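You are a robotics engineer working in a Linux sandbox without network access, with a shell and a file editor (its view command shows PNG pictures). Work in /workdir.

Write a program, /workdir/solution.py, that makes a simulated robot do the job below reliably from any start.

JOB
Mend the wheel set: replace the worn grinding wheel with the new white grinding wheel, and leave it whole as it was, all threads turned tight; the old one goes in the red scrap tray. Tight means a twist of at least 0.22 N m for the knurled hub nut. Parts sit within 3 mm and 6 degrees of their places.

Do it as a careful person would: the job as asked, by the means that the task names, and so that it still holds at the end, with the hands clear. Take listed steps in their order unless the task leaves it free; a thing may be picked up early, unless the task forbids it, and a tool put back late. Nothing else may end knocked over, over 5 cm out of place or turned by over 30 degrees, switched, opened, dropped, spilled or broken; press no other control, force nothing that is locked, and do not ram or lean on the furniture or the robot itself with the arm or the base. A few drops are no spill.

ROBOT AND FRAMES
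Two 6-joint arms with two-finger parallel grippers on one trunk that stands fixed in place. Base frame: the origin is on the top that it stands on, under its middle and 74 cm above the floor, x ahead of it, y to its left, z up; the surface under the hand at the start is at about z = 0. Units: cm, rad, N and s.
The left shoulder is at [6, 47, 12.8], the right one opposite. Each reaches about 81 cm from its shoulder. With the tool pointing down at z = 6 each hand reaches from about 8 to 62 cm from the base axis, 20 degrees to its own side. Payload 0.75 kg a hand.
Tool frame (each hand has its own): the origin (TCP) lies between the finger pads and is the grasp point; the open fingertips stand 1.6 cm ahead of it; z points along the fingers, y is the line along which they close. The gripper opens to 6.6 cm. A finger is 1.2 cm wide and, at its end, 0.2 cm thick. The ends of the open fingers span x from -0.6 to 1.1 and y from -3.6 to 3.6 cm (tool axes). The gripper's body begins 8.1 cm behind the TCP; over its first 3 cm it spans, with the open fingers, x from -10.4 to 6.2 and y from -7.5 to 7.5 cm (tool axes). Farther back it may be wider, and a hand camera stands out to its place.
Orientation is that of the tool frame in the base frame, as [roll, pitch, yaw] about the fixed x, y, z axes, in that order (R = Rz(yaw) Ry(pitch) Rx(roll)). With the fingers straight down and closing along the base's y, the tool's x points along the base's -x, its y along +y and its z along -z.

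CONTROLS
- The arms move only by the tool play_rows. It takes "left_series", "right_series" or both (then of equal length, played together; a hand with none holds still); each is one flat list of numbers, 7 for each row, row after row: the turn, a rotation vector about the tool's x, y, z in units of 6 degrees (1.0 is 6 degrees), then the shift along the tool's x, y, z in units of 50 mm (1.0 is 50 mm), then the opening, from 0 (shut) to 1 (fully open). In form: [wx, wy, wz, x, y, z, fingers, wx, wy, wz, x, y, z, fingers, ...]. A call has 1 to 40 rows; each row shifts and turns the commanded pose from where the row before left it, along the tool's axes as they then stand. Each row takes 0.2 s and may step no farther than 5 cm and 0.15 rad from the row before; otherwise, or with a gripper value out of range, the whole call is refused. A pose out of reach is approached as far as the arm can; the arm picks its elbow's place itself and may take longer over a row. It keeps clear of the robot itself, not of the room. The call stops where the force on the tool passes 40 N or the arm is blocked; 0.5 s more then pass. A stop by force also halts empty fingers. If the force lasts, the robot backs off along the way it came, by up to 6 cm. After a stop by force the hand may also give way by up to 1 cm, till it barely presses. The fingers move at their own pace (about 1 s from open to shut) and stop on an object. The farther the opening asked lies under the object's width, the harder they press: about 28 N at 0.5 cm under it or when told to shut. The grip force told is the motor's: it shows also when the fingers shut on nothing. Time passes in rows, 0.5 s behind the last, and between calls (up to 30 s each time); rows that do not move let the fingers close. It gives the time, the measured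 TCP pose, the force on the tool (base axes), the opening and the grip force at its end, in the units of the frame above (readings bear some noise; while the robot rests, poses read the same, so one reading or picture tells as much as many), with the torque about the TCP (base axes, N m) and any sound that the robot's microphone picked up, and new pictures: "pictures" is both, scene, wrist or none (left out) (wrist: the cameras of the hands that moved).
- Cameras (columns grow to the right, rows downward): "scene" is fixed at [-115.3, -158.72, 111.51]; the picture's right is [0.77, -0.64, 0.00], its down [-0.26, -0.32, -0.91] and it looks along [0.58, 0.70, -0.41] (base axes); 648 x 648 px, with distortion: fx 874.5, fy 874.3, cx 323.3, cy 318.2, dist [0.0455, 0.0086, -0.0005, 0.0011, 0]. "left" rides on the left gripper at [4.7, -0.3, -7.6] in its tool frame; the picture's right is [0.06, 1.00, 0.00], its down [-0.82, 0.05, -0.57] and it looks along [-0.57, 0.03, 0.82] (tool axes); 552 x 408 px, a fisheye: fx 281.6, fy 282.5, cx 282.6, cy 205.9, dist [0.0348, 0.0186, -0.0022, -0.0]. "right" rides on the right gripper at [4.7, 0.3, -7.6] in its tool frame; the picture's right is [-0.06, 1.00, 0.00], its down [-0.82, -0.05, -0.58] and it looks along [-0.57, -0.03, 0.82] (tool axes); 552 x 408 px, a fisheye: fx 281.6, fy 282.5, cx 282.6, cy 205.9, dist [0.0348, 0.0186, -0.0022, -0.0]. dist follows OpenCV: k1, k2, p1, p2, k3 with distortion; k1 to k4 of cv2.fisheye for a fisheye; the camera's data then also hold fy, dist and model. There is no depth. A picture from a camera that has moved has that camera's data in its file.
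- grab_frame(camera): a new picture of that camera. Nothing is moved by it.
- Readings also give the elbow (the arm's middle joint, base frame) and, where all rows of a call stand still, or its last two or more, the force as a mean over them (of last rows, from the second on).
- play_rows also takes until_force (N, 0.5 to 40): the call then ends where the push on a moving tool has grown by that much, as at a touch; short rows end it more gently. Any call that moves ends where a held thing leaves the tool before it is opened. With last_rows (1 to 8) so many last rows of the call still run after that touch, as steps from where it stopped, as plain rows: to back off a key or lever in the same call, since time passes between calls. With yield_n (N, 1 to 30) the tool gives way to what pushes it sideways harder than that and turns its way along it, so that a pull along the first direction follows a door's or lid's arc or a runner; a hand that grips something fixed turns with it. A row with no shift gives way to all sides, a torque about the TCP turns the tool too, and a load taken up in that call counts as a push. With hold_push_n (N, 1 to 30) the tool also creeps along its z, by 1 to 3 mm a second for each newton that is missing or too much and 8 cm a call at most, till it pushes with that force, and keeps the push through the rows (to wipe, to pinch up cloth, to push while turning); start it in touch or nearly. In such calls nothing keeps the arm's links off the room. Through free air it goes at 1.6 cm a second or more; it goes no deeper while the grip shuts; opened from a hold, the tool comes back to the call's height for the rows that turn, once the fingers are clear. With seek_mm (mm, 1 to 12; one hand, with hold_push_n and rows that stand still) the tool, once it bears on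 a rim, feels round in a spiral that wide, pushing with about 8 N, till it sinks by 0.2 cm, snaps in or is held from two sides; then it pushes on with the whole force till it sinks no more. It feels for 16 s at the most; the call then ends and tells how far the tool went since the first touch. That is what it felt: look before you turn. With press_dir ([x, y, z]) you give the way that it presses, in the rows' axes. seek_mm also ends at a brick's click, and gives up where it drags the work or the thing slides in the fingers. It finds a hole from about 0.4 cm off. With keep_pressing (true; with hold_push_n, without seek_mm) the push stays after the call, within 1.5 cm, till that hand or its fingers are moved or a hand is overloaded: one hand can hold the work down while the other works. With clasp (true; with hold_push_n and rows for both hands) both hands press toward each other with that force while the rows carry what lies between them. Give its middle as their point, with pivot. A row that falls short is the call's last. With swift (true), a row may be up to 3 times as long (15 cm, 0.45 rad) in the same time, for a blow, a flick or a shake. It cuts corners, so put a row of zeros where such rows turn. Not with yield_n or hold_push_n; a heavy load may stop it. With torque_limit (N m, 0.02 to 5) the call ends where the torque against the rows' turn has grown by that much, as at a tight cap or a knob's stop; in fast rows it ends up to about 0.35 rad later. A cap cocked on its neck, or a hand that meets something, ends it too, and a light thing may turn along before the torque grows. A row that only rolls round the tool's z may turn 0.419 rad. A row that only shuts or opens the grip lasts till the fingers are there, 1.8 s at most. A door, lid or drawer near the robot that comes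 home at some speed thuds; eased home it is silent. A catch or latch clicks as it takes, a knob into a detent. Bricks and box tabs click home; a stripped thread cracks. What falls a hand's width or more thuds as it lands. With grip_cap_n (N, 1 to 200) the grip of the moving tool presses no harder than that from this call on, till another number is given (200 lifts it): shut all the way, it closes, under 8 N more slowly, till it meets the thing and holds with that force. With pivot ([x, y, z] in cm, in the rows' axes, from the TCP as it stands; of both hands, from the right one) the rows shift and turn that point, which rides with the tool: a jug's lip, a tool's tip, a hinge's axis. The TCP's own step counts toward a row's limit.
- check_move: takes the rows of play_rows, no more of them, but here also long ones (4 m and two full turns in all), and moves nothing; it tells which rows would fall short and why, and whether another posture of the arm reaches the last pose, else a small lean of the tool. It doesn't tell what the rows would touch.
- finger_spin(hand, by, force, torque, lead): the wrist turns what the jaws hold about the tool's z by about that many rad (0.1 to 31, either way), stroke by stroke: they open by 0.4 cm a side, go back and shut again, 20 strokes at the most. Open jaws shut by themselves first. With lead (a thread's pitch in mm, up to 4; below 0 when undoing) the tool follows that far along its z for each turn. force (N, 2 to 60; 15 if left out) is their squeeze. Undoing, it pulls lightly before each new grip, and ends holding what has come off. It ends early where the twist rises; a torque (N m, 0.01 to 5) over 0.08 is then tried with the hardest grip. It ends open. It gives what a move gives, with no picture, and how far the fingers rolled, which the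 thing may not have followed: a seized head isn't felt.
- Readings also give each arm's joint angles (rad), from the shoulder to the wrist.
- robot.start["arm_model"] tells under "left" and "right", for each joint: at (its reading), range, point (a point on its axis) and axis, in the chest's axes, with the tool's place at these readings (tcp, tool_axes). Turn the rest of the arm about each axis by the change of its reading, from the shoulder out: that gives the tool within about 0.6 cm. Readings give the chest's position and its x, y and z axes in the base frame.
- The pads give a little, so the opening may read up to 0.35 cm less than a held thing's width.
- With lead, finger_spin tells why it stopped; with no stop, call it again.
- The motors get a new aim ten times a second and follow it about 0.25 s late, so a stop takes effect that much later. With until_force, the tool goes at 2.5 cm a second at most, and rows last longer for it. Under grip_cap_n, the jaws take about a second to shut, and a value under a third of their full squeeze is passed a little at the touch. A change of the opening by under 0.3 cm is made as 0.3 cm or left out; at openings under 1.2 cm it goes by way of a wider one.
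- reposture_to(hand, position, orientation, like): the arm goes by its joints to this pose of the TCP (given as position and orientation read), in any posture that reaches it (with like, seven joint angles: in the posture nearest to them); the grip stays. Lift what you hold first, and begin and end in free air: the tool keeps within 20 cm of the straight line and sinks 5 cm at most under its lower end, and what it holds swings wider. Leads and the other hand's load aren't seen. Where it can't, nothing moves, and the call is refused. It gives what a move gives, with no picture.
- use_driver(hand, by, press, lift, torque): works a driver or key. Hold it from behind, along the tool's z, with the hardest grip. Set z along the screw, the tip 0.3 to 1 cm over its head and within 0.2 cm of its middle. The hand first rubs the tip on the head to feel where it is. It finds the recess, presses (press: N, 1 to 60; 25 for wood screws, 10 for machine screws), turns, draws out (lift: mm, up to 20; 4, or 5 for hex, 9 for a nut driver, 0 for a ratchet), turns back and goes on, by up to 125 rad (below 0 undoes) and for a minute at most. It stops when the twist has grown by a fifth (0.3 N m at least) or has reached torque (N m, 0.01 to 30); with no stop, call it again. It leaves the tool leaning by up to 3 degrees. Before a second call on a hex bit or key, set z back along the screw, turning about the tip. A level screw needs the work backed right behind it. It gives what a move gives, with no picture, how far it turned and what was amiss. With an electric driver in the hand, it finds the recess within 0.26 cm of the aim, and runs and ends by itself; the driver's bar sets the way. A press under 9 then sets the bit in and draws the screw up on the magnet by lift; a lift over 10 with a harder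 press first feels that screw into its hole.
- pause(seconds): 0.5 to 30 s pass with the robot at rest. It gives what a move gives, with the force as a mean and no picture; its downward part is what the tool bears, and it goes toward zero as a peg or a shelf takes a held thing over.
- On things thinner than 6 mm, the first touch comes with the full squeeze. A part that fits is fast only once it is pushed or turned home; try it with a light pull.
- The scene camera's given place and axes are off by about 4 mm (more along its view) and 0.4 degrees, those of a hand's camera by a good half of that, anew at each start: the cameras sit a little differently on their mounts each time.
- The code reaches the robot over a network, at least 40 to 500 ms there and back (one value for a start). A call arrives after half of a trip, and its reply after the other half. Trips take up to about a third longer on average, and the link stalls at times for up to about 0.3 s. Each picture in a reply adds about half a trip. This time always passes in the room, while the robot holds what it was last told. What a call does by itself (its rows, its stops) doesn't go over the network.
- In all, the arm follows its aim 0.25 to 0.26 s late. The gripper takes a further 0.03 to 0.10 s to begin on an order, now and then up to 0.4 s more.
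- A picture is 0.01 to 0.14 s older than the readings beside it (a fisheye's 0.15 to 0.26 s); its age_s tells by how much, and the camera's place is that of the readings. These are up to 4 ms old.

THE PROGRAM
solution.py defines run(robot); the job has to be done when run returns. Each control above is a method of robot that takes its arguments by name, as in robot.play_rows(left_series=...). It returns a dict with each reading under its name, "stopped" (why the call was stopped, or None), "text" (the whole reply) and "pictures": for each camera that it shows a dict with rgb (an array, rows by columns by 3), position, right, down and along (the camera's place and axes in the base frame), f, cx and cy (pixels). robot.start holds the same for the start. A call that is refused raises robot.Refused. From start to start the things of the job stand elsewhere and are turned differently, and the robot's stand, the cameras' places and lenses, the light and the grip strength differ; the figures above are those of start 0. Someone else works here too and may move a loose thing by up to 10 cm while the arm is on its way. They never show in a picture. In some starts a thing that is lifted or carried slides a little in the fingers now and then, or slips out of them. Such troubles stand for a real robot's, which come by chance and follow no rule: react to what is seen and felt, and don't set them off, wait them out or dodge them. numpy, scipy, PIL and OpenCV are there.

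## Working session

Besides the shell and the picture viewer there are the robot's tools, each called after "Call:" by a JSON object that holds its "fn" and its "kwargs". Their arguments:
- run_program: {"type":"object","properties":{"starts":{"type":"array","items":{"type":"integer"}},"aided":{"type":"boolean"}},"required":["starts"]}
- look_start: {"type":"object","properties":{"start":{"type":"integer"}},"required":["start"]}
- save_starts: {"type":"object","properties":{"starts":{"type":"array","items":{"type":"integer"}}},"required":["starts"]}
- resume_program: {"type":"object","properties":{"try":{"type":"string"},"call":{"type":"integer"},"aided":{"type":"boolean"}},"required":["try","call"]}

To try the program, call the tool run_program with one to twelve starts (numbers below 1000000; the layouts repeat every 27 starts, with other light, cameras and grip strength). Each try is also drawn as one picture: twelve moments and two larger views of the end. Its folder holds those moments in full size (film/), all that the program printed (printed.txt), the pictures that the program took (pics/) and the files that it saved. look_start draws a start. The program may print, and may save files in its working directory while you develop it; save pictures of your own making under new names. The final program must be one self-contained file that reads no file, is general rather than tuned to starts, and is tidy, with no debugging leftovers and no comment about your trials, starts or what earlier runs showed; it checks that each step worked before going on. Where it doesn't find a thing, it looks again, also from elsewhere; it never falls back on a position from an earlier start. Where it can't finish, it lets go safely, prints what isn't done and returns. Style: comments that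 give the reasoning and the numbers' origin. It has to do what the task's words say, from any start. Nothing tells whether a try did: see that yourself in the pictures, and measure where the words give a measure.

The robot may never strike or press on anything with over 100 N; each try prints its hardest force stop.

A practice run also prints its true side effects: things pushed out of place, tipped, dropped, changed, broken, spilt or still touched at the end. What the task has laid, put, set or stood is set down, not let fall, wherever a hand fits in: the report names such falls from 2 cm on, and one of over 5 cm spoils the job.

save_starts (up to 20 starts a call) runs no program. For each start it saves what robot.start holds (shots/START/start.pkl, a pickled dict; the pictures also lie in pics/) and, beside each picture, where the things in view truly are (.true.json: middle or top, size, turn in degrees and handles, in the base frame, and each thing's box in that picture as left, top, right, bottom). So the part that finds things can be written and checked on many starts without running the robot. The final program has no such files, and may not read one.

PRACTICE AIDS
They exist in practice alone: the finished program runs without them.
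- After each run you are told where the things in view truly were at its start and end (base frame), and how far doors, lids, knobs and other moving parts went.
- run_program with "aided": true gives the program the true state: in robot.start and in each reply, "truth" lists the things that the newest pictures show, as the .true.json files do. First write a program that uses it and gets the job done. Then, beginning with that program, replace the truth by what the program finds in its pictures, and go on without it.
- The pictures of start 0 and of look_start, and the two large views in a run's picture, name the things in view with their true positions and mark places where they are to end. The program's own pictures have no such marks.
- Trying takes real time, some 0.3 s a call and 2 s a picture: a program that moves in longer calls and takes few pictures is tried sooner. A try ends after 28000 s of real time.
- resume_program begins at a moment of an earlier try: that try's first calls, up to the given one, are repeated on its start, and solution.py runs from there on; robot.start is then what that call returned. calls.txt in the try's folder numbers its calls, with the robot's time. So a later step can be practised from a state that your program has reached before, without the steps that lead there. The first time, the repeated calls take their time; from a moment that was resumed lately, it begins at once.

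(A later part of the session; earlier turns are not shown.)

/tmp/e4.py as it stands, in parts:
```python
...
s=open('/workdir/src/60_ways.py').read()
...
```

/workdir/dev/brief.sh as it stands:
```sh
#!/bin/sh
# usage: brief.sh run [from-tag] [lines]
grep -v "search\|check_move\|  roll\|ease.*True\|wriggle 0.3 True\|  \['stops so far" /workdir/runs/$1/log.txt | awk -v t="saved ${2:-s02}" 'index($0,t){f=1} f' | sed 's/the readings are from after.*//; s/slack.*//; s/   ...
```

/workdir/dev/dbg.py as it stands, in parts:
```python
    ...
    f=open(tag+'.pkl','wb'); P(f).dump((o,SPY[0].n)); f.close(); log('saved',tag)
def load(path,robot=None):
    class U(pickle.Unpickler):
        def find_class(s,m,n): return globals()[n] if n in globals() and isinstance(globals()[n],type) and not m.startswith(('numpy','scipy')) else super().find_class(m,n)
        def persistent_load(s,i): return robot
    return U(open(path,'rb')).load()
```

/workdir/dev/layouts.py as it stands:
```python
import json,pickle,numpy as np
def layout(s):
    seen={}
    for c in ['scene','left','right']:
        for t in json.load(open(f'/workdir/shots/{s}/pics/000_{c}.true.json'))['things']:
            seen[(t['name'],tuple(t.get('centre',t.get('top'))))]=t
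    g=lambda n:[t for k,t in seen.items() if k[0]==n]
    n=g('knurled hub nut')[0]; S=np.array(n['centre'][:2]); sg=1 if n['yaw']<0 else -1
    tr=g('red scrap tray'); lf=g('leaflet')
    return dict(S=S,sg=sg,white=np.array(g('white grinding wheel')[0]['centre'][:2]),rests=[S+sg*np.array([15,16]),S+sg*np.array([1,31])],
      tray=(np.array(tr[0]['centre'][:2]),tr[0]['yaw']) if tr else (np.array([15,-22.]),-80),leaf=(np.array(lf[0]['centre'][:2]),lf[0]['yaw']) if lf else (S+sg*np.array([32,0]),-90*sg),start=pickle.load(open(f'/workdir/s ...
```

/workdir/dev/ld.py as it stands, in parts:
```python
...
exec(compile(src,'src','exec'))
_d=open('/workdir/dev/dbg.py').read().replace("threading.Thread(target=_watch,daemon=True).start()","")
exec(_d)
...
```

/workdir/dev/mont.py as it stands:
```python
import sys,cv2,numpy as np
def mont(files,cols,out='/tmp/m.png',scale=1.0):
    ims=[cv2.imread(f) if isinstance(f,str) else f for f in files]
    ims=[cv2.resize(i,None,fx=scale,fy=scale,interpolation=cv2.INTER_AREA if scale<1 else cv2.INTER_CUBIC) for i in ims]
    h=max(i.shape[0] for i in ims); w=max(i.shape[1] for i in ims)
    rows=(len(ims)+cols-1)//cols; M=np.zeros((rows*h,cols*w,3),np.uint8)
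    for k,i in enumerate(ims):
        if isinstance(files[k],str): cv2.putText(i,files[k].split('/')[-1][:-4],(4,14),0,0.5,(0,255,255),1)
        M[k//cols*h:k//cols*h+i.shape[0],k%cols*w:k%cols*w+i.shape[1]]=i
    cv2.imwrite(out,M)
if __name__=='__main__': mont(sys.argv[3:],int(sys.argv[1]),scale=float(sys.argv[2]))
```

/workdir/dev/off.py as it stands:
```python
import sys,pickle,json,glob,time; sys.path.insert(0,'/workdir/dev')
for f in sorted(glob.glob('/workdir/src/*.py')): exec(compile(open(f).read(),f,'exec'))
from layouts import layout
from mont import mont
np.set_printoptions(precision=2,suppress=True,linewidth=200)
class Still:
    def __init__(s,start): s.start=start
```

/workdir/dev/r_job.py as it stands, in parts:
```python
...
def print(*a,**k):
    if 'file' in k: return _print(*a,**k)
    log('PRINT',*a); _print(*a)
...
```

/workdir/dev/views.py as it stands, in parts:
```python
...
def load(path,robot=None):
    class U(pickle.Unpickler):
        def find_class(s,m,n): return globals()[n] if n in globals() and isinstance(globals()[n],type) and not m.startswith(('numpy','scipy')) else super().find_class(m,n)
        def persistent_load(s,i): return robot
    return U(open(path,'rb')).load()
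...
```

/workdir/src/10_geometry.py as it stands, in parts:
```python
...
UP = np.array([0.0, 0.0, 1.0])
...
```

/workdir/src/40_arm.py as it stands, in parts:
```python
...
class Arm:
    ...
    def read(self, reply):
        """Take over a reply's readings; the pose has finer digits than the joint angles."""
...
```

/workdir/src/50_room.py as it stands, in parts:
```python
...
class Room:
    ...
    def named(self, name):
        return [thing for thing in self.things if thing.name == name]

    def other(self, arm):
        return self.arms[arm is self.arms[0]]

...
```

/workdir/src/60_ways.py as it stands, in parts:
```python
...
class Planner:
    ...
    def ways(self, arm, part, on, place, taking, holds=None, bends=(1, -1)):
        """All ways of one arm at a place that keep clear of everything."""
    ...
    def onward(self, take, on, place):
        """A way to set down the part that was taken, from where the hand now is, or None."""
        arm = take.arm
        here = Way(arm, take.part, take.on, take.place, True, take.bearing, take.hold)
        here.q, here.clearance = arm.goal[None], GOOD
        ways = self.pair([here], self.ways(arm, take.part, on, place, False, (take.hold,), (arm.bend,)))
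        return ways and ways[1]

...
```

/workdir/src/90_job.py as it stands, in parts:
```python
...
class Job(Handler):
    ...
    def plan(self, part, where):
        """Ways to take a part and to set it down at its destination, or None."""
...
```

```bash
cd /workdir; grep -n "tray" runs/044_start157/log.txt | cut -c1-200 | head -30; cat dev/mock.py | head -40; cat dev/t_cover.py | head -30
```

```text
5:#57 108s   search tray 12 [11.39 22.55  0.    1.46] 0.88
325:#290 550s   search tray 1 [10.43 23.88 -0.    0.03] 0.96
326:#290 550s   refind True tray [11.37 23.36 -0.  ] err [-0.2   0.18 -0.  ] tilt 0.0/0 true [11.2, 23.1, 1.5]
581:#434 844s LOCATED flange [14.92 21.37  0.4 ] err [10.65  3.59 -0.9 ] tilt 0.0/159 true [3.9, 17.7, 2.1] tray
861:#591 1106s LOCATED nut [-5.22 14.46  0.4 ] err [ 0.31 -0.22  0.4 ] tilt 0.0/0 true [-5.9, 14.6, 1.0] tray
883:#599 1119s LOCATED nut [-5.17 14.45  0.4 ] err [ 0.36 -0.23  0.4 ] tilt 0.0/0 true [-5.9, 14.6, 1.0] tray
934:#625 1160s LOCATED nut [-5.13 14.59  0.4 ] err [ 0.3  -0.29  0.4 ] tilt 0.0/0 true [-5.8, 14.8, 1.0] tray
985:#657 1214s       TRUTH red scrap tray [11.2 23.1  1.5] -> [11.5 23.2  1.5] 0
1009:#671 1237s       TRUTH red scrap tray [11.5 23.2  1.5] -> [11.4 23.5  1.5] 0
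1017:#674 1242s       TRUTH red scrap tray [11.4 23.5  1.5] -> [10.8 24.1  1.5] 0
class Mock:
    """kinematics only; pictures are ray-cast from true things"""
    class Refused(Exception): pass
    def __init__(s,n):
        s.L=layout(n); s.start=s.L['start']; s.ch={k:Chain(k,s.start) for k in('left','right')}
        s.q={k:np.delete(s.start[k+'_joint angles'],2) for k in s.ch}; s.gap={k:6.6 for k in s.ch}; s.n=0; s.t=0
        s.cam={}
        for k in s.ch:
            p,R=s.ch[k].pose(s.q[k]); pic=s.start['pictures'][k]; s.cam[k]=(R.T@(pic['position']-p),R.T@camera_axes(pic))
        s.things=true_things(s.L)
    def reply(s):
        d=dict(stopped=None,text='',time_s=s.t); s.n+=1
        for k in s.ch:
            p,R=s.ch[k].pose(s.q[k]); d.update({k+'_joint angles':np.insert(s.q[k],2,0),k+'_position':p,k+'_orientation':Rotation.from_matrix(R).as_euler('xyz'),k+'_grip_width':s.gap[k],k+'_moment':[0,0,0]})
        return d
    def reposture_to(s,hand,position,orientation,like):
        q=np.delete(like,2); s.t+=1.3+np.abs(q-s.q[hand]).max()*.7; s.q[hand]=q; return s.reply()
    def play_rows(s,**kw): s.t+=1.3; return s.reply()
    def grab_frame(s,camera):
        d=s.reply(); pic=dict(s.start['pictures'][camera]); p,R=s.ch[camera].pose(s.q[camera]); eye=p+R@s.cam[camera][0]; C=R@s.cam[camera][1]
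        v,u=np.mgrid[0:408:2,0:552:2]+.5; x,y=(u-pic['cx'])/pic['f'],(v-pic['cy'])/pic['fy']; r=np.hypot(x,y); A=np.linspace(0,1.6,80); a=np.interp(r,A*np.polyval(np.r_[pic['dist'][::-1],1],A*A),A)
        rays=np.stack([x/r*np.sin(a),y/r*np.sin(a),np.cos(a)],-1)@C.T
        im=cast_rays(s.things,eye,rays.reshape(-1,3))[1].reshape(204,276,3)
        pic['rgb']=cv2.resize(im.clip(0,255).astype(np.uint8),(552,408)); d['pictures']={camera:pic}; return d
def true_things(L):
    T=wheel_set(np.r_[L['S'],0]); r=Thing('rest',np.r_[L['white'],0]); T+=[r,Thing('white wheel',np.r_[L['white'],3.4],on=r)]+[Thing('rest',np.r_[c,0]) for c in L['rests']]
    y=np.radians(L['leaf'][1]+90); lf=Thing('leaflet',np.r_[L['leaf'][0],0]-9.65*heading(y),about(2,y)@about(1,.54))
    return T+[Thing('tray',np.r_[L['tray'][0],0],about(2,np.radians(L['tray'][1]))),lf]
exec(open('/workdir/dev/off.py').read()); exec(open('/workdir/dev/mock.py').read())
name=sys.argv[1]
for s in map(int,sys.argv[2:]):
    t=time.time(); r=Mock(s); b=Job(r); b.room.things+=r.things; pl=b.planner; room=b.room; hub=b.hub=room.named('hub')[0]; room.middle=hub.p
    for a in b.arms: a.q=a.goal=a.home.copy()
    room.things=[x for x in room.things if x.name not in ('nut','collar','flange') or x.name==name]
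    part=room.named(name)[0]; tray=room.named('tray')[0]
    print(s,'hub',hub.p,'tray',tray.p)
    for x in np.arange(20,-20.1,-2):
        line=''
        for y in np.arange(30,-30.1,-2):
            p=hub.p+[x,y,0]; intray=(np.abs((p-tray.p)@tray.R)[:2]<[10,11]).all(); p[2]=0.4*intray
            on=tray if intray else None
            if (np.abs(p-hub.p)[:2]<6).all(): p[2]=1.05
            part.p,part.on=p,on
            P=np.vstack([p+circle(part.radius,z) for z in (0.2,part.height)])
            if room.distance(P,[part]).min()<0 or min(base_distance(P,a.chain.shoulder).min() for a in b.arms)<0: line+='##'; continue
            if any(pl.ways(a,part,on,p,True) for a in b.arms): line+='. '
            elif any(pl.ways(a,part,on,p,True,LEANS) for a in b.arms): line+='l '
            else: line+='X '
        print(line,flush=True)
    print('%.0fs'%(time.time()-t))
```

```bash
cd /workdir; cat dev/off.py; cat > /tmp/a.py <<'E'
exec(open('/workdir/dev/off.py').read())
for tag in ('s02','s08','s10','s11','s12','s13'):
    (job,sh),n=load('/workdir/runs/044_start157/%s.pkl'%tag)
    print(tag,[(t.name,t.p.round(1),round(np.degrees(np.arctan2(t.R[1,0],t.R[0,0]))),t.on and t.on.name) for t in job.room.things if t.name in('tray','nut','worn wheel','leaflet')])
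E
export OMP_NUM_THREADS=1 OPENBLAS_NUM_THREADS=1; python3 /tmp/a.py; sh dev/brief.sh 044_start157 s11 60
```

```text
import sys,pickle,json,glob,time; sys.path.insert(0,'/workdir/dev')
for f in sorted(glob.glob('/workdir/src/*.py')): exec(compile(open(f).read(),f,'exec'))
from layouts import layout
from mont import mont
np.set_printoptions(precision=2,suppress=True,linewidth=200)
class Still:
    def __init__(s,start): s.start=start
#391 759s saved s11
#391 759s PICK flange left bearing 15 roll 0 clear 2.0
#396 768s refind True flange [-5.57 24.53 -0. ] err [-0.14 -0.15 -0. ] tilt 0.0/0 true [-5.8, 24.6, 0.8]
#402 776s TRUTH steel flange [-5.8 24.6 0.8] -> [-5.8 24.6 1.9] 0
#403 777s TRUTH steel flange [-5.8 24.6 1.9] -> [-5.7 24.7 4.3] 0
#405 782s DROP flange hand before call
#406 782s TRUTH steel flange [-5.7 24.6 7.4] -> [ 3.9 17.7 2.1] 159
#407 788s PRINT Trying again, since the flange is not in the fingers.
#408 788s LOCATE flange [12.55 2.68 18.4 ] err [ 8.28 -15.1 17.1 ] tilt 0.1/159 true [3.9, 17.7, 2.1]
#415 798s on rim False flange [12.18 2.62 16.65] err [ 7.91 -15.15 15.35] tilt 0.0/159 true [3.9, 17.7, 2.1]
#421 811s on rim False flange [12.17 2.62 16.65] err [ 7.9 -15.16 15.35] tilt 0.0/159 true [3.9, 17.7, 2.1]
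#428 828s on rim False flange [10.75 2.62 14.6 ] err [ 6.48 -15.16 13.3 ] tilt 0.0/159 true [3.9, 17.7, 2.1]
#434 844s on rim False flange [14.92 21.37 0.4 ] err [10.65 3.59 -0.9 ] tilt 0.0/159 true [3.9, 17.7, 2.1]
#434 844s LOCATED flange [14.92 21.37 0.4 ] err [10.65 3.59 -0.9 ] tilt 0.0/159 true [3.9, 17.7, 2.1] tray
#434 844s PRINT Trying again, since no way was found to move the flange.
#435 844s LOCATE flange [14.92 21.37 0.4 ] err [10.65 3.59 -0.9 ] tilt 0.0/159 true [3.9, 17.7, 2.1]
#443 865s on rim False flange [ 7.45 17.01 1.7 ] err [ 3.18 -0.77 0.4 ] tilt 0.0/159 true [3.9, 17.7, 2.1]
#443 865s LOCATED flange [ 7.45 17.01 1.7 ] err [ 3.18 -0.77 0.4 ] tilt 0.0/159 true [3.9, 17.7, 2.1] worn wheel
#443 865s PICK flange left bearing 75 roll 0 clear 1.8
#448 875s refind True flange [ 3.9 17.82 1.7 ] err [-0.37 0.05 0.4 ] tilt 0.0/159 true [3.9, 17.7, 2.1]
#448 875s PICK flange left bearing 75 roll 0 clear 2.5
#452 880s refind True flange [ 4.44 18.19 1.7 ] err [0.17 0.41 0.4 ] tilt 0.0/159 true [3.9, 17.7, 2.1]
#458 888s TRUTH steel flange [ 3.9 17.7 2.1] -> [ 4.1 17.6 3.2] 159
#464 899s grip [-0.07 0.15 1.89] [ -7.35 -7.05 -56.38] flange [12.46 2.53 18.15] err [0.45 0.24 0.24] tilt 10.3/159 true [11.5, 2.2, 18.7] 
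#464 899s LOWER flange [12.37 2.58 12. ] bearing 45 clear 2.5
#471 913s PRINT Trying again, since the flange is not in the fingers.
#472 913s LOCATE flange [12.19 2.51 15.9 ] err [5.53 3.94 3.9 ] tilt 0.6/0 true [6.3, -1.5, 12.8]
#479 923s on rim False flange [11.73 2.57 16.65] err [5.06 4. 4.65] tilt 0.0/0 true [6.3, -1.5, 12.8]
#479 923s LOCATED flange [11.73 2.57 16.65] err [5.06 4. 4.65] tilt 0.0/0 true [6.3, -1.5, 12.8] hub
#479 923s PICK flange right bearing 255 roll 0 clear 2.5
#488 938s PRINT Trying again, since the flange did not come up.
#489 938s LOCATE flange [11.73 2.57 16.65] err [5.06 4. 4.65] tilt 0.0/0 true [6.3, -1.5, 12.8]
#496 948s on rim False flange [ 6.77 -1.41 12. ] err [ 0.1 0.01 -0. ] tilt 0.0/0 true [6.3, -1.5, 12.8]
#496 948s LOCATED flange [ 6.77 -1.41 12. ] err [ 0.1 0.01 -0. ] tilt 0.0/0 true [6.3, -1.5, 12.8] pink wheel
#496 948s PICK flange right bearing 195 roll 0 clear 2.1
#501 958s refind True flange [ 6.63 -1.5 12. ] err [-0.04 -0.08 -0. ] tilt 0.0/0 true [6.3, -1.5, 12.8]
#516 979s grip [-0.23 0.01 1.96] [ 0. 0. -57.3] flange [12.66 2.7 17.76] err [ 0.09 -0.07 -0.14] tilt 0.4/0 true [12.2, 2.7, 18.7] 
#516 979s LOWER flange [12.37 2.58 12. ] bearing 180 clear 2.5
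#529 1005s refind True flange [12.35 2.56 12. ] err [-0.02 -0.01 0. ] tilt 0.0/0 true [12.0, 2.5, 12.8]
#529 1005s saved s12
#529 1005s PICK collar left bearing 120 roll 0 clear 2.0
#534 1013s refind True collar [26.32 18.41 -0. ] err [-0.05 0.24 -0.05] tilt 0.0/0 true [26.0, 18.1, 0.8]
#542 1024s TRUTH brass thrust collar [26. 18.1 0.8] -> [25.9 18.2 1.8] 0
#543 1025s TRUTH brass thrust collar [25.9 18.2 1.8] -> [25.9 18.2 4. ] 0
#543 1027s DROP collar hand before call
#544 1027s TRUTH brass thrust collar [25.9 18.2 4. ] -> [25.5 18.4 0.8] 0
#547 1034s PRINT Trying again, since the collar is not in the fingers.
#548 1034s LOCATE collar [26.23 18.38 6.4 ] err [ 0.36 -0.1 6.35] tilt 0.2/0 true [25.5, 18.4, 0.8]
#555 1044s on rim False collar [25.78 18.68 -0. ] err [-0.09 0.2 -0.05] tilt 0.0/0 true [25.5, 18.4, 0.8]
#555 1044s LOCATED collar [25.78 18.68 -0. ] err [-0.09 0.2 -0.05] tilt 0.0/0 true [25.5, 18.4, 0.8] None
#555 1044s PICK collar left bearing 150 roll 0 clear 2.0
#560 1053s refind True collar [25.81 18.7 -0. ] err [-0.06 0.22 -0.05] tilt 0.0/0 true [25.5, 18.4, 0.8]
#566 1060s TRUTH brass thrust collar [25.5 18.4 0.8] -> [25.5 18.4 2. ] 0
#567 1062s TRUTH brass thrust collar [25.5 18.4 2. ] -> [25.6 18.4 4.2] 0
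#572 1072s grip [-0.2 -0.04 1.75] [ 0. 0. -57.3] collar [12.38 2.46 18.25] err [ 0.01 -0.12 -0.1 ] tilt 0.2/0 true [12.0, 2.5, 19.1] 
#572 1072s LOWER collar [12.37 2.58 13.6 ] bearing 90 clear 2.5
#583 1094s refind True collar [12.36 2.57 13.6 ] err [-0.01 -0.01 -0.05] tilt 0.0/0 true [12.0, 2.5, 14.4]
#583 1094s saved s13
#583 1094s PRINT Trying again, since no way was found to move the nut.
#584 1094s LOCATE nut [-5.67 14.64 0. ] err [-0.14 -0.03 0. ] tilt 0.0/0 true [-5.9, 14.6, 1.0]Traceback (most recent call last):
  File "/tmp/a.py", line 3, in <module>
    (job,sh),n=load('/workdir/runs/044_start157/%s.pkl'%tag)
               ^^^^
NameError: name 'load' is not defined. Did you mean: 'float'?
```

```bash
cd /workdir; cat > /tmp/a.py <<'E'
exec(open('/workdir/dev/off.py').read())
src=open('/workdir/dev/dbg.py').read()
exec(src[src.index('def load('):])
(job,sh),n=load('/workdir/runs/044_start145/s13.pkl')
room=job.room; pl=job.planner
nut=room.named('nut')[0]; pink=room.named('pink wheel')[0]
print([(t.name,t.p.round(1),t.on and t.on.name) for t in room.things])
nut.p=np.array([10.08,-2.96,12.]); nut.on=pink
w=job.plan(nut,'hub'); print(w)
if w is None: w=job.plan(nut,'aside')
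take,put=w
print(take.arm.side,np.degrees(take.bearing),take.clearance,put.on and put.on.name,put.place,np.degrees(put.bearing),put.clearance)
arm=take.arm; arm.goal=take.q[0]; arm.q=arm.goal
o=room.other(arm); o.q=o.goal=o.home
nut.on=None; nut.p=nut.p+6.5*UP
print(pl.onward(take,put.on,put.place))
print(len(pl.ways(arm,nut,put.on,put.place,False,(0.0,),(arm.bend,))))
E
export OMP_NUM_THREADS=1 OPENBLAS_NUM_THREADS=1; python3 /tmp/a.py; grep -n -A45 "PICK nut left bearing 60" runs/044_start145/log.txt | cut -c1-220 | head -30; cat src/40_arm.py
```

```text
[('mast foot', array([0., 0., 0.]), None), ('mast', array([0., 0., 7.]), None), ('hub', array([12.6,  2.3,  0. ]), None), ('worn wheel', array([ 14.8, -21.1,   0.4]), 'tray'), ('spacer', array([12.6,  2.3,  8.2]), 'hub'), ('pink wheel', array([12.6,  2.3, 10.7]), 'hub'), ('flange', array([12.6,  2.3, 12. ]), 'hub'), ('collar', array([12.6,  2.3, 13.6]), 'hub'), ('nut', array([27. ,  2.7, -0. ]), None), ('leaflet', array([35.4,  1.4, -0. ]), None), ('tray', array([ 14.9, -21.2,  -0. ]), None), ('white wheel', array([12.6,  2.3,  6.9]), 'hub'), ('rest', array([-0.4, 20.8, -0. ]), None), ('rest', array([13.6, 33.3, -0. ]), None), ('rest', array([27.6, 18.2, -0. ]), None)]
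(<__main__.Way object at 0x7f04404a5a70>, <__main__.Way object at 0x7f04404b2810>)
left 59.99999999999999 2.5 hub [12.6   2.3  15.75] 45.0 1.7999999999953016
None
0
382:#524 805s PICK nut left bearing 60 roll 0 clear 2.5 [ 1.5   0.54  0.86 -0.02  1.7  -0.61]
383-#528 811s   search nut 1 [10.11 -2.87 12.    0.  ] 0.96
384-#528 811s   refind True nut [10.07 -2.93 12.  ] err [-0.03 -0.03  0.  ] tilt 0.0/0 true [10.5, -2.7, 13.0]
385-#529 811s    check_move  ['every row is in reach']
386-#532 815s   ease left True z 14.45 lag [-0.08  0.14 -0.22] gap 6.57 
387-#533 816s   ease left True z 13.64 lag [-0.08  0.17 -0.26] gap 6.57 
388-#537 821s   ease left True z 15.21 lag [-0.02  0.06  0.16] gap 4.9 true [-2.6 -5.1 14.1] tilt 0
389-#538 823s   ease left True z 17.35 lag [0.01 0.01 0.01] gap 4.9 true [-2.6 -5.2 16.2] tilt 0
390-#539 825s   ease left True z 20.34 lag [-0.    0.06 -0.06] gap 4.9 true [-2.6 -5.2 19.2] tilt 0
391-#539 825s PRINT Trying again, since no way was found to carry the nut to its place.
392-#539 825s PRINT Trying again, since no way was found to carry the nut to its place.
393-#539 825s PRINT Trying again, since no way was found to carry the nut to its place.
394-#539 825s PRINT Trying again, since no way was found to carry the nut to its place.
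395-#539 825s PRINT Trying again, since no way was found to carry the nut to its place.
396-#539 825s PRINT Trying again, since no way was found to carry the nut to its place.
397-#539 825s PRINT Trying again, since no way was found to carry the nut to its place.
398-#539 825s PRINT Trying again, since no way was found to carry the nut to its place.
399-#539 825s PRINT Trying again, since no way was found to carry the nut to its place.
400-#539 825s PRINT Trying again, since no way was found to carry the nut to its place.
401-#539 825s STOPPED the nut could not be brought to its place Traceback (most recent call last):
402-  File "solution.py", line 2155, in run
403-    try: stage()
404-         ~~~~~^^
405-  File "solution.py", line 1994, in work
406-    self.bring(self.rest if name == "rest" else self.room.named(name)[0], where)
407-    ~~~~~~~~~~^^^^^^^^^^^^^^^^^^^^^^^^^^^^^^^^^^^^^^^^^^^^^^^^^^^^^^^^^^^^^^^^^^
408-  File "solution.py", line 2169, in bring
409-    return b(s,p,w)
410-  File "solution.py", line 2096, in g
411-    r=f(s,*a,**k)


# ---------------------------------------------------------------- one arm

# The joints as their readings show them in free moves: how far (rad) a command has to lead before
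# the joint overcomes its friction, how that grows with the joint's load (rad per N m), and how far
# the joint gives under the arm's own weight (rad per N m).
FRICTION = np.array([3.2, 8.6, 4.9, 4.3, 4.5, 3.7]) / 1000
FRICTION_BY_LOAD = np.array([0, 1.25, 0.85, 0, 0, 0]) / 1000
SOFTNESS = np.array([0, 2.7, 1.6, 9.4, 4.4, 0]) / 1000
SOFTNESS_TO_LOAD = np.array([0, 4.6, 4.3, 22, 8, 87]) / 1000  # the motors make up for part of the own weight only
FULL_GAP = 6.6


def row(pose, to, opening):
    """The row of play_rows that leads from one pose to another."""
    return np.r_[to_rotvec(pose[1].T @ to[1]) / np.radians(6), (to[0] - pose[0]) @ pose[1] / 5,
                 np.clip(opening / FULL_GAP, 0, 1)]


class Arm:
    """Moves one arm in true coordinates.

    Rows are steps of the commanded pose, so that pose is tracked in `aim`. The commands lead the
    wanted joint angles (`goal`) by the friction (`rubbing`, -1 to 1 for each joint), by the sag
    under the arm's own weight and a `weight` between the fingers, and by a `trim` for the rest."""

    def __init__(self, robot, side):
        self.robot, self.side = robot, side
        self.as_read, self.chain = Chain(side, robot.start), Chain(side, robot.start)
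        self.read(robot.start)
        p, R = self.aim = self.as_read.pose(self.q)
        picture = robot.start["pictures"][side]
        self.camera_p, self.camera_R = R.T @ (picture["position"] - p), R.T @ camera_axes(picture)
        self.opening, self.goal = self.gap, self.q.copy()
        self.rubbing, self.trim = np.zeros(6), np.zeros(6)
        self.weight = 0.0
        self.held = self.in_hand = None  # the part in the fingers, and its pose in the tool frame
        # Up in front of its own shoulder an arm is out of the other one's way.
        self.home = self.chain.solve(self.chain.shoulder + [22, 0, 19], axes(-UP, heading(np.pi)), 1)
        self.claim = None  # postures that the other arm has to leave room for
        self.gain = np.ones(3, np.float32)

    def read(self, reply):
        """Take over a reply's readings; the pose has finer digits than the joint angles."""
        self.reply, side = reply, self.side
        q = np.delete(reply[side + "_joint angles"], 2)
        p, R = self.as_read.pose(q)
        shift, turn = self.as_read.jacobian(q)
        seen = Rotation.from_euler("xyz", reply[side + "_orientation"]).as_matrix()
        A = np.vstack([shift.T / 0.01, turn.T / 0.0005, np.eye(6) / 0.001])
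        b = np.r_[(reply[side + "_position"] - p) / 0.01, to_rotvec(seen @ R.T) / 0.0005, np.zeros(6)]
        self.q = q + np.linalg.lstsq(A, b, rcond=None)[0]
        self.gap = reply[side + "_grip_width"]
        self.twist = abs(reply[side + "_moment"][2])

    @property
    def pose(self):
        return self.chain.pose(self.q)

    @property
    def bend(self):
        return 1 if self.goal[4] > 0 else -1

    @property
    def spin(self):
        """The tool's angle about its own z."""
        return self.chain.sign * self.goal[5]

    @property
    def lag(self):
        """How far the hand is from its goal."""
        return self.pose[0] - self.chain.pose(self.goal)[0]

    def spheres(self):
        """Where the arm is, or is going to be."""
        P, radii = arm_spheres(self.chain, self.q if self.claim is None else self.claim, hand_spheres(self.gap))
        return P.reshape(1, -1, 3), np.tile(radii, len(P))

    def lost_aim(self):
        """After a stop the robot sets the commanded pose to the measured one."""
        self.aim, self.goal = self.as_read.pose(self.q), self.q.copy()
        self.rubbing, self.trim = np.zeros(6), np.zeros(6)

    def command(self, q):
        """The joint angles to ask for so that the arm, coming from its last goal, stops at q."""
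        self.rubbing = np.clip(self.rubbing + (q - self.goal) / 0.003, -1, 1)
        self.goal = np.array(q)
        own, load = self.chain.torques(q, self.weight)
        friction = FRICTION + FRICTION_BY_LOAD * np.abs(own + load)
        return q + friction * self.rubbing - SOFTNESS * own - SOFTNESS_TO_LOAD * load + self.trim

    def play(self, path, openings=None):
        """Run through joint angles, a row for each. Returns why the robot stopped, or None."""
        rows = []
        for i, q in enumerate(path):
            if openings is not None:
                self.opening = openings[i]
            ps, Rs = between([self.aim, self.as_read.pose(self.command(q))], 4.5, 0.14)
            for pose in zip(ps[1:], Rs[1:]):
                rows.append(row(self.aim, pose, self.opening))
                self.aim = pose
        for first in range(0, len(rows), 40):
            stopped = self.send(rows[first:first + 40])
            if stopped:
                return stopped
        return None

    def allows(self, path, opening):
        """Whether the robot's own guard would let the hand through these joint angles."""
        path = path[np.linspace(0, len(path) - 1, min(len(path), 40)).round().astype(int)]
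        poses = [self.aim, *zip(*self.as_read.pose(path - SOFTNESS * self.chain.torques(path, 0.0)[0]))]
        rows = [row(pose, to, opening) for pose, to in zip(poses, poses[1:])]
        return "fall short" not in self.robot.check_move(**{self.side + "_series": np.ravel(rows).tolist()})["text"]

    def send(self, rows, **options):
        self.read(self.robot.play_rows(**{self.side + "_series": np.ravel(rows).tolist()}, **options))
        stopped = self.reply["stopped"] or ("out of reach" if "out of reach" in self.reply["text"] else None)
        if stopped:
            self.lost_aim()
        return stopped

    def roll(self, to, **options):
        """Turn the last joint alone, to a given spin."""
        turn = to - self.spin
        count = int(abs(turn) / 0.4) + 1
        self.aim = self.aim[0], self.aim[1] @ about(2, turn)
        self.goal = np.r_[self.goal[:5], self.chain.sign * to]
        return self.send([[0, 0, turn / count / np.radians(6), 0, 0, 0, self.opening / FULL_GAP]] * count, **options)

    def line(self, poses, step=1.5, turn=0.08):
        """Joint angles along straight lines from the present goal through true poses."""
        ps, Rs = between([self.chain.pose(self.goal)] + list(poses), step, turn)
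        path = self.chain.solve(ps[1:], Rs[1:], self.bend)
        if (self.chain.margin(path) < 0).any():
            raise Mishap(f"the {self.side} arm cannot reach a pose")
        return path

    def glide(self, *poses, step=1.5, turn=0.08):
        return self.play(self.line(poses, step, turn))

    def gets_there(self, back, give):
        """Whether the hand is at its goal, with less than `give` cm of lag in the direction `back`.

        The force reading is mostly friction, so a block is told by the lag. Friction too can hold
        the hand back by 5 mm, but unlike an obstacle it gives way when that much more is asked."""
        if self.lag @ back > give and np.linalg.norm(self.lag) < 1.0:
            trim, self.trim = self.trim, self.trim + 0.8 * (self.goal - self.q)
            if self.play([self.goal] * 2):
                return False
            self.trim = trim
        return self.lag @ back < give and np.linalg.norm(self.lag) < 1.0

    def ease(self, *poses, step=0.4, give=0.45):
        """Move slowly where something may be in the way. Returns whether the hand got there."""
        back = unit(self.chain.pose(self.goal)[0] - poses[-1][0])
        return not self.glide(*poses, step=step, turn=0.025) and self.gets_there(back, give)

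    def settle(self, *poses, within=0.17):
        """In free air: go through some poses, if any, and correct what is then still lacking."""
        stopped = poses and self.glide(*poses)
        goal = self.goal.copy()
        for _ in range(3):
            miss = goal - self.q
            if stopped or np.linalg.norm(self.lag) > 2.0:
                raise Mishap(f"the {self.side} hand met something")
            if np.linalg.norm(self.lag) < within and np.abs(miss).max() < 0.1 * within:
                break
            # A joint that stopped short is asked for more. One that overshot only has its lead for
            # the friction turned round, since more than that would make it overshoot again.
            self.trim += np.where(miss * self.rubbing < 0, 0.0, 0.8 * miss)
            self.goal = self.q.copy()
            stopped = self.play([goal, goal])

    def wriggle(self, high, low, R, width):
        """Go down in a star of strokes across the way, so that a bore which rests on a step of
        the spindle passes the very middle and drops. Returns whether the hand got down."""
        stopped = self.glide((high, R), step=0.4)
        star = [(high + (low - high) * k / 10 + width * heading(2.8 * k), R) for k in range(10)]
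        return not (stopped or self.glide(*star, (low, R), step=1.2 * width)) and self.gets_there(UP, 0.42)

    def swing(self, goal):
        """Go to joint angles by the joints, which also passes through a straight wrist.

        A long swing is made in pieces, so that the robot has no cause to choose a way of its own."""
        for count in range(1, 6):
            tcp = self.chain.pose(np.linspace(self.goal, goal, 8 * count + 1))[0]
            pieces = [tcp[8 * i:8 * i + 9] for i in range(count)]
            if all(rod_distance(P, P[0], P[-1] + 1e-6, 0).max() < 14 and P[:, 2].min() > P[[0, -1], 2].min() - 3.5
                   for P in pieces):
                break
        self.trim = np.zeros(6)
        for q in np.linspace(self.goal, goal, count + 1)[1:]:
            before = self.goal, self.rubbing
            command = self.command(q)
            p, R = self.as_read.pose(command)
            try:
                self.read(self.robot.reposture_to(
                    hand=self.side, position=p.tolist(), like=np.insert(command, 2, 0).tolist(),
                    orientation=Rotation.from_matrix(R).as_euler("xyz").tolist()))
            except self.robot.Refused:
                self.goal, self.rubbing = before
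                raise
            self.aim = p, R
            if self.reply["stopped"]:
                self.lost_aim()
                raise Mishap(f"the {self.side} arm was stopped: {self.reply['stopped']}")

    def fingers(self, opening, rows=1):
        self.rubbing = np.zeros(6)
        return self.play([self.goal] * rows, np.linspace(self.gap, opening, rows + 1)[1:])

    def rest(self):
        """Take the lead for the friction off: a joint that stands with it creeps on by that much."""
        self.rubbing = np.zeros(6)
        return self.play([self.goal] * 2)

    def look(self, room):
        """A picture from this hand, taken when the arm has rested for longer than the picture's age."""
        self.rest()
        return View(self.robot.grab_frame(camera=self.side)["pictures"][self.side], self, room)
```

```bash
cd /workdir; awk '/DROP nut hand/{n++} n>=2' runs/044_start145/log.txt | head -60 | cut -c1-200; grep -n "DROP" runs/044_start145/log.txt
```

```text
#481 749s DROP nut hand before call [-0.01  0.03 19.22]
#486 758s   wriggle 0.3 True z 18.21 lag [0.2  0.   0.36] gap 0.0 true [ 0.   0.  16.8] tilt 0
#489 761s PRINT Trying again, since the nut is not in the fingers.
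#490 761s LOCATE nut [12.8   2.31 16.31] err [ 0.3  -0.09 -1.19] tilt 0.4/0 true [12.9, 2.6, 18.5]
#497 770s   search nut 2 [13.36 -5.79  0.    0.  ] 0.78
#497 770s   search nut 2 [12.18  3.11 14.6   0.  ] 0.3
#497 770s   search nut 2 None 0.0
#497 770s   search nut 2 None 0.0
#497 770s   search nut 2 [ 8.77 -5.   12.    0.  ] 0.79
#497 770s   search nut 2 None 0.0
#497 770s   search nut 2 None 0.0
#497 770s   search nut 2 None 0.0
#497 770s   search nut 2 None 0.0
#497 770s   search nut 2 None 0.0
#497 770s   search nut 2 None 0.0
#497 770s   search nut 2 None 0.0
#497 770s   search nut 2 [ 6.7  -6.34 14.44  0.77] 0.71
#497 770s   on rim True nut [ 6.62 -6.49 14.44] err [-19.97  41.62 -15.56] tilt 90.0/2 true [27.7, -47.2, 30.0]
#497 770s LOCATED nut [ 6.62 -6.49 14.44] err [-19.97  41.62 -15.56] tilt 90.0/2 true [27.7, -47.2, 30.0] pink wheel
#497 770s TIP nut [ 6.62 -6.49 14.44] err [-19.97  41.62 -15.56] tilt 90.0/2 true [27.7, -47.2, 30.0]
#501 779s   ease right True z 22.93 lag [-0.02 -0.04 -0.08] gap 0.0 
#502 780s   ease right True z 21.75 lag [ 0.03  0.04 -0.07] gap 0.0 
#503 781s   ease right True z 20.59 lag [ 0.   -0.01 -0.03] gap 0.0 
#504 782s   ease right True z 19.52 lag [0.04 0.07 0.1 ] gap 0.0 
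#505 784s   ease right True z 18.03 lag [ 0.01 -0.04 -0.19] gap 0.0 
#506 785s   ease right True z 17.12 lag [ 0.04 -0.02  0.11] gap 0.0 
#507 786s   ease right True z 15.81 lag [ 0.05  0.03 -0.  ] gap 0.0 
#508 787s   ease right True z 16.18 lag [ 0.03  0.05 -0.23] gap 0.0 
#509 789s   ease right True z 16.87 lag [ 0.04 -0.06 -0.15] gap 0.0 
#510 790s   ease right True z 17.46 lag [-0.03 -0.04 -0.15] gap 0.0 
#511 792s   ease right True z 18.05 lag [-0.09 -0.05 -0.17] gap 0.0 
#512 793s   ease right True z 18.61 lag [-0.1  -0.04 -0.2 ] gap 0.0 
#513 794s   ease right True z 19.14 lag [-0.09 -0.05 -0.27] gap 0.0 
#516 797s TIPPED nut [ 6.62 -6.49 14.44] err [-2.77 -2.88  1.44] tilt 90.0/0 true [10.5, -2.7, 13.0]
#517 797s LOCATE nut [ 6.62 -6.49 14.44] err [-2.77 -2.88  1.44] tilt 90.0/0 true [10.5, -2.7, 13.0]
#524 805s   search nut 2 [2.02 6.13 0.   0.  ] 0.53
#524 805s   search nut 2 [12.61  2.67 14.6   0.  ] 0.41
#524 805s   search nut 2 [  9.95 -20.35   1.7    0.  ] 0.48
#524 805s   search nut 2 None 0.0
#524 805s   search nut 2 [10.26 -2.96 12.    0.  ] 0.88
#524 805s   search nut 2 None 0.0
#524 805s   search nut 2 None 0.0
#524 805s   search nut 2 [  9.61 -20.44   0.4    0.  ] 0.5
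#524 805s   search nut 2 None 0.0
#524 805s   search nut 2 None 0.0
#524 805s   search nut 2 None 0.0
#524 805s   search nut 2 None 0.0
#524 805s   search nut 2 [ 9.93 -3.28 14.44  0.37] 0.68
#524 805s   on rim False nut [10.08 -2.96 12.  ] err [-0.02 -0.06 -0.  ] tilt 0.0/0 true [10.5, -2.7, 13.0]
#524 805s LOCATED nut [10.08 -2.96 12.  ] err [-0.02 -0.06 -0.  ] tilt 0.0/0 true [10.5, -2.7, 13.0] pink wheel
#524 805s PICK nut left bearing 60 roll 0 clear 2.5 [ 1.5   0.54  0.86 -0.02  1.7  -0.61]
#528 811s   search nut 1 [10.11 -2.87 12.    0.  ] 0.96
#528 811s   refind True nut [10.07 -2.93 12.  ] err [-0.03 -0.03  0.  ] tilt 0.0/0 true [10.5, -2.7, 13.0]
#529 811s    check_move  ['every row is in reach']
#532 815s   ease left True z 14.45 lag [-0.08  0.14 -0.22] gap 6.57 
#533 816s   ease left True z 13.64 lag [-0.08  0.17 -0.26] gap 6.57 
#537 821s   ease left True z 15.21 lag [-0.02  0.06  0.16] gap 4.9 true [-2.6 -5.1 14.1] tilt 0
#538 823s   ease left True z 17.35 lag [0.01 0.01 0.01] gap 4.9 true [-2.6 -5.2 16.2] tilt 0
#539 825s   ease left True z 20.34 lag [-0.    0.06 -0.06] gap 4.9 true [-2.6 -5.2 19.2] tilt 0
#539 825s PRINT Trying again, since no way was found to carry the nut to its place.
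32:#98 187s DROP nut hand before call [ 0.01  0.03 20.01]
81:#147 247s DROP collar hand before call [ -9.99 -14.05   8.23]
163:#246 385s DROP spacer hand before call [-0.04  0.02 18.26]
332:#481 749s DROP nut hand before call [-0.01  0.03 19.22]
```

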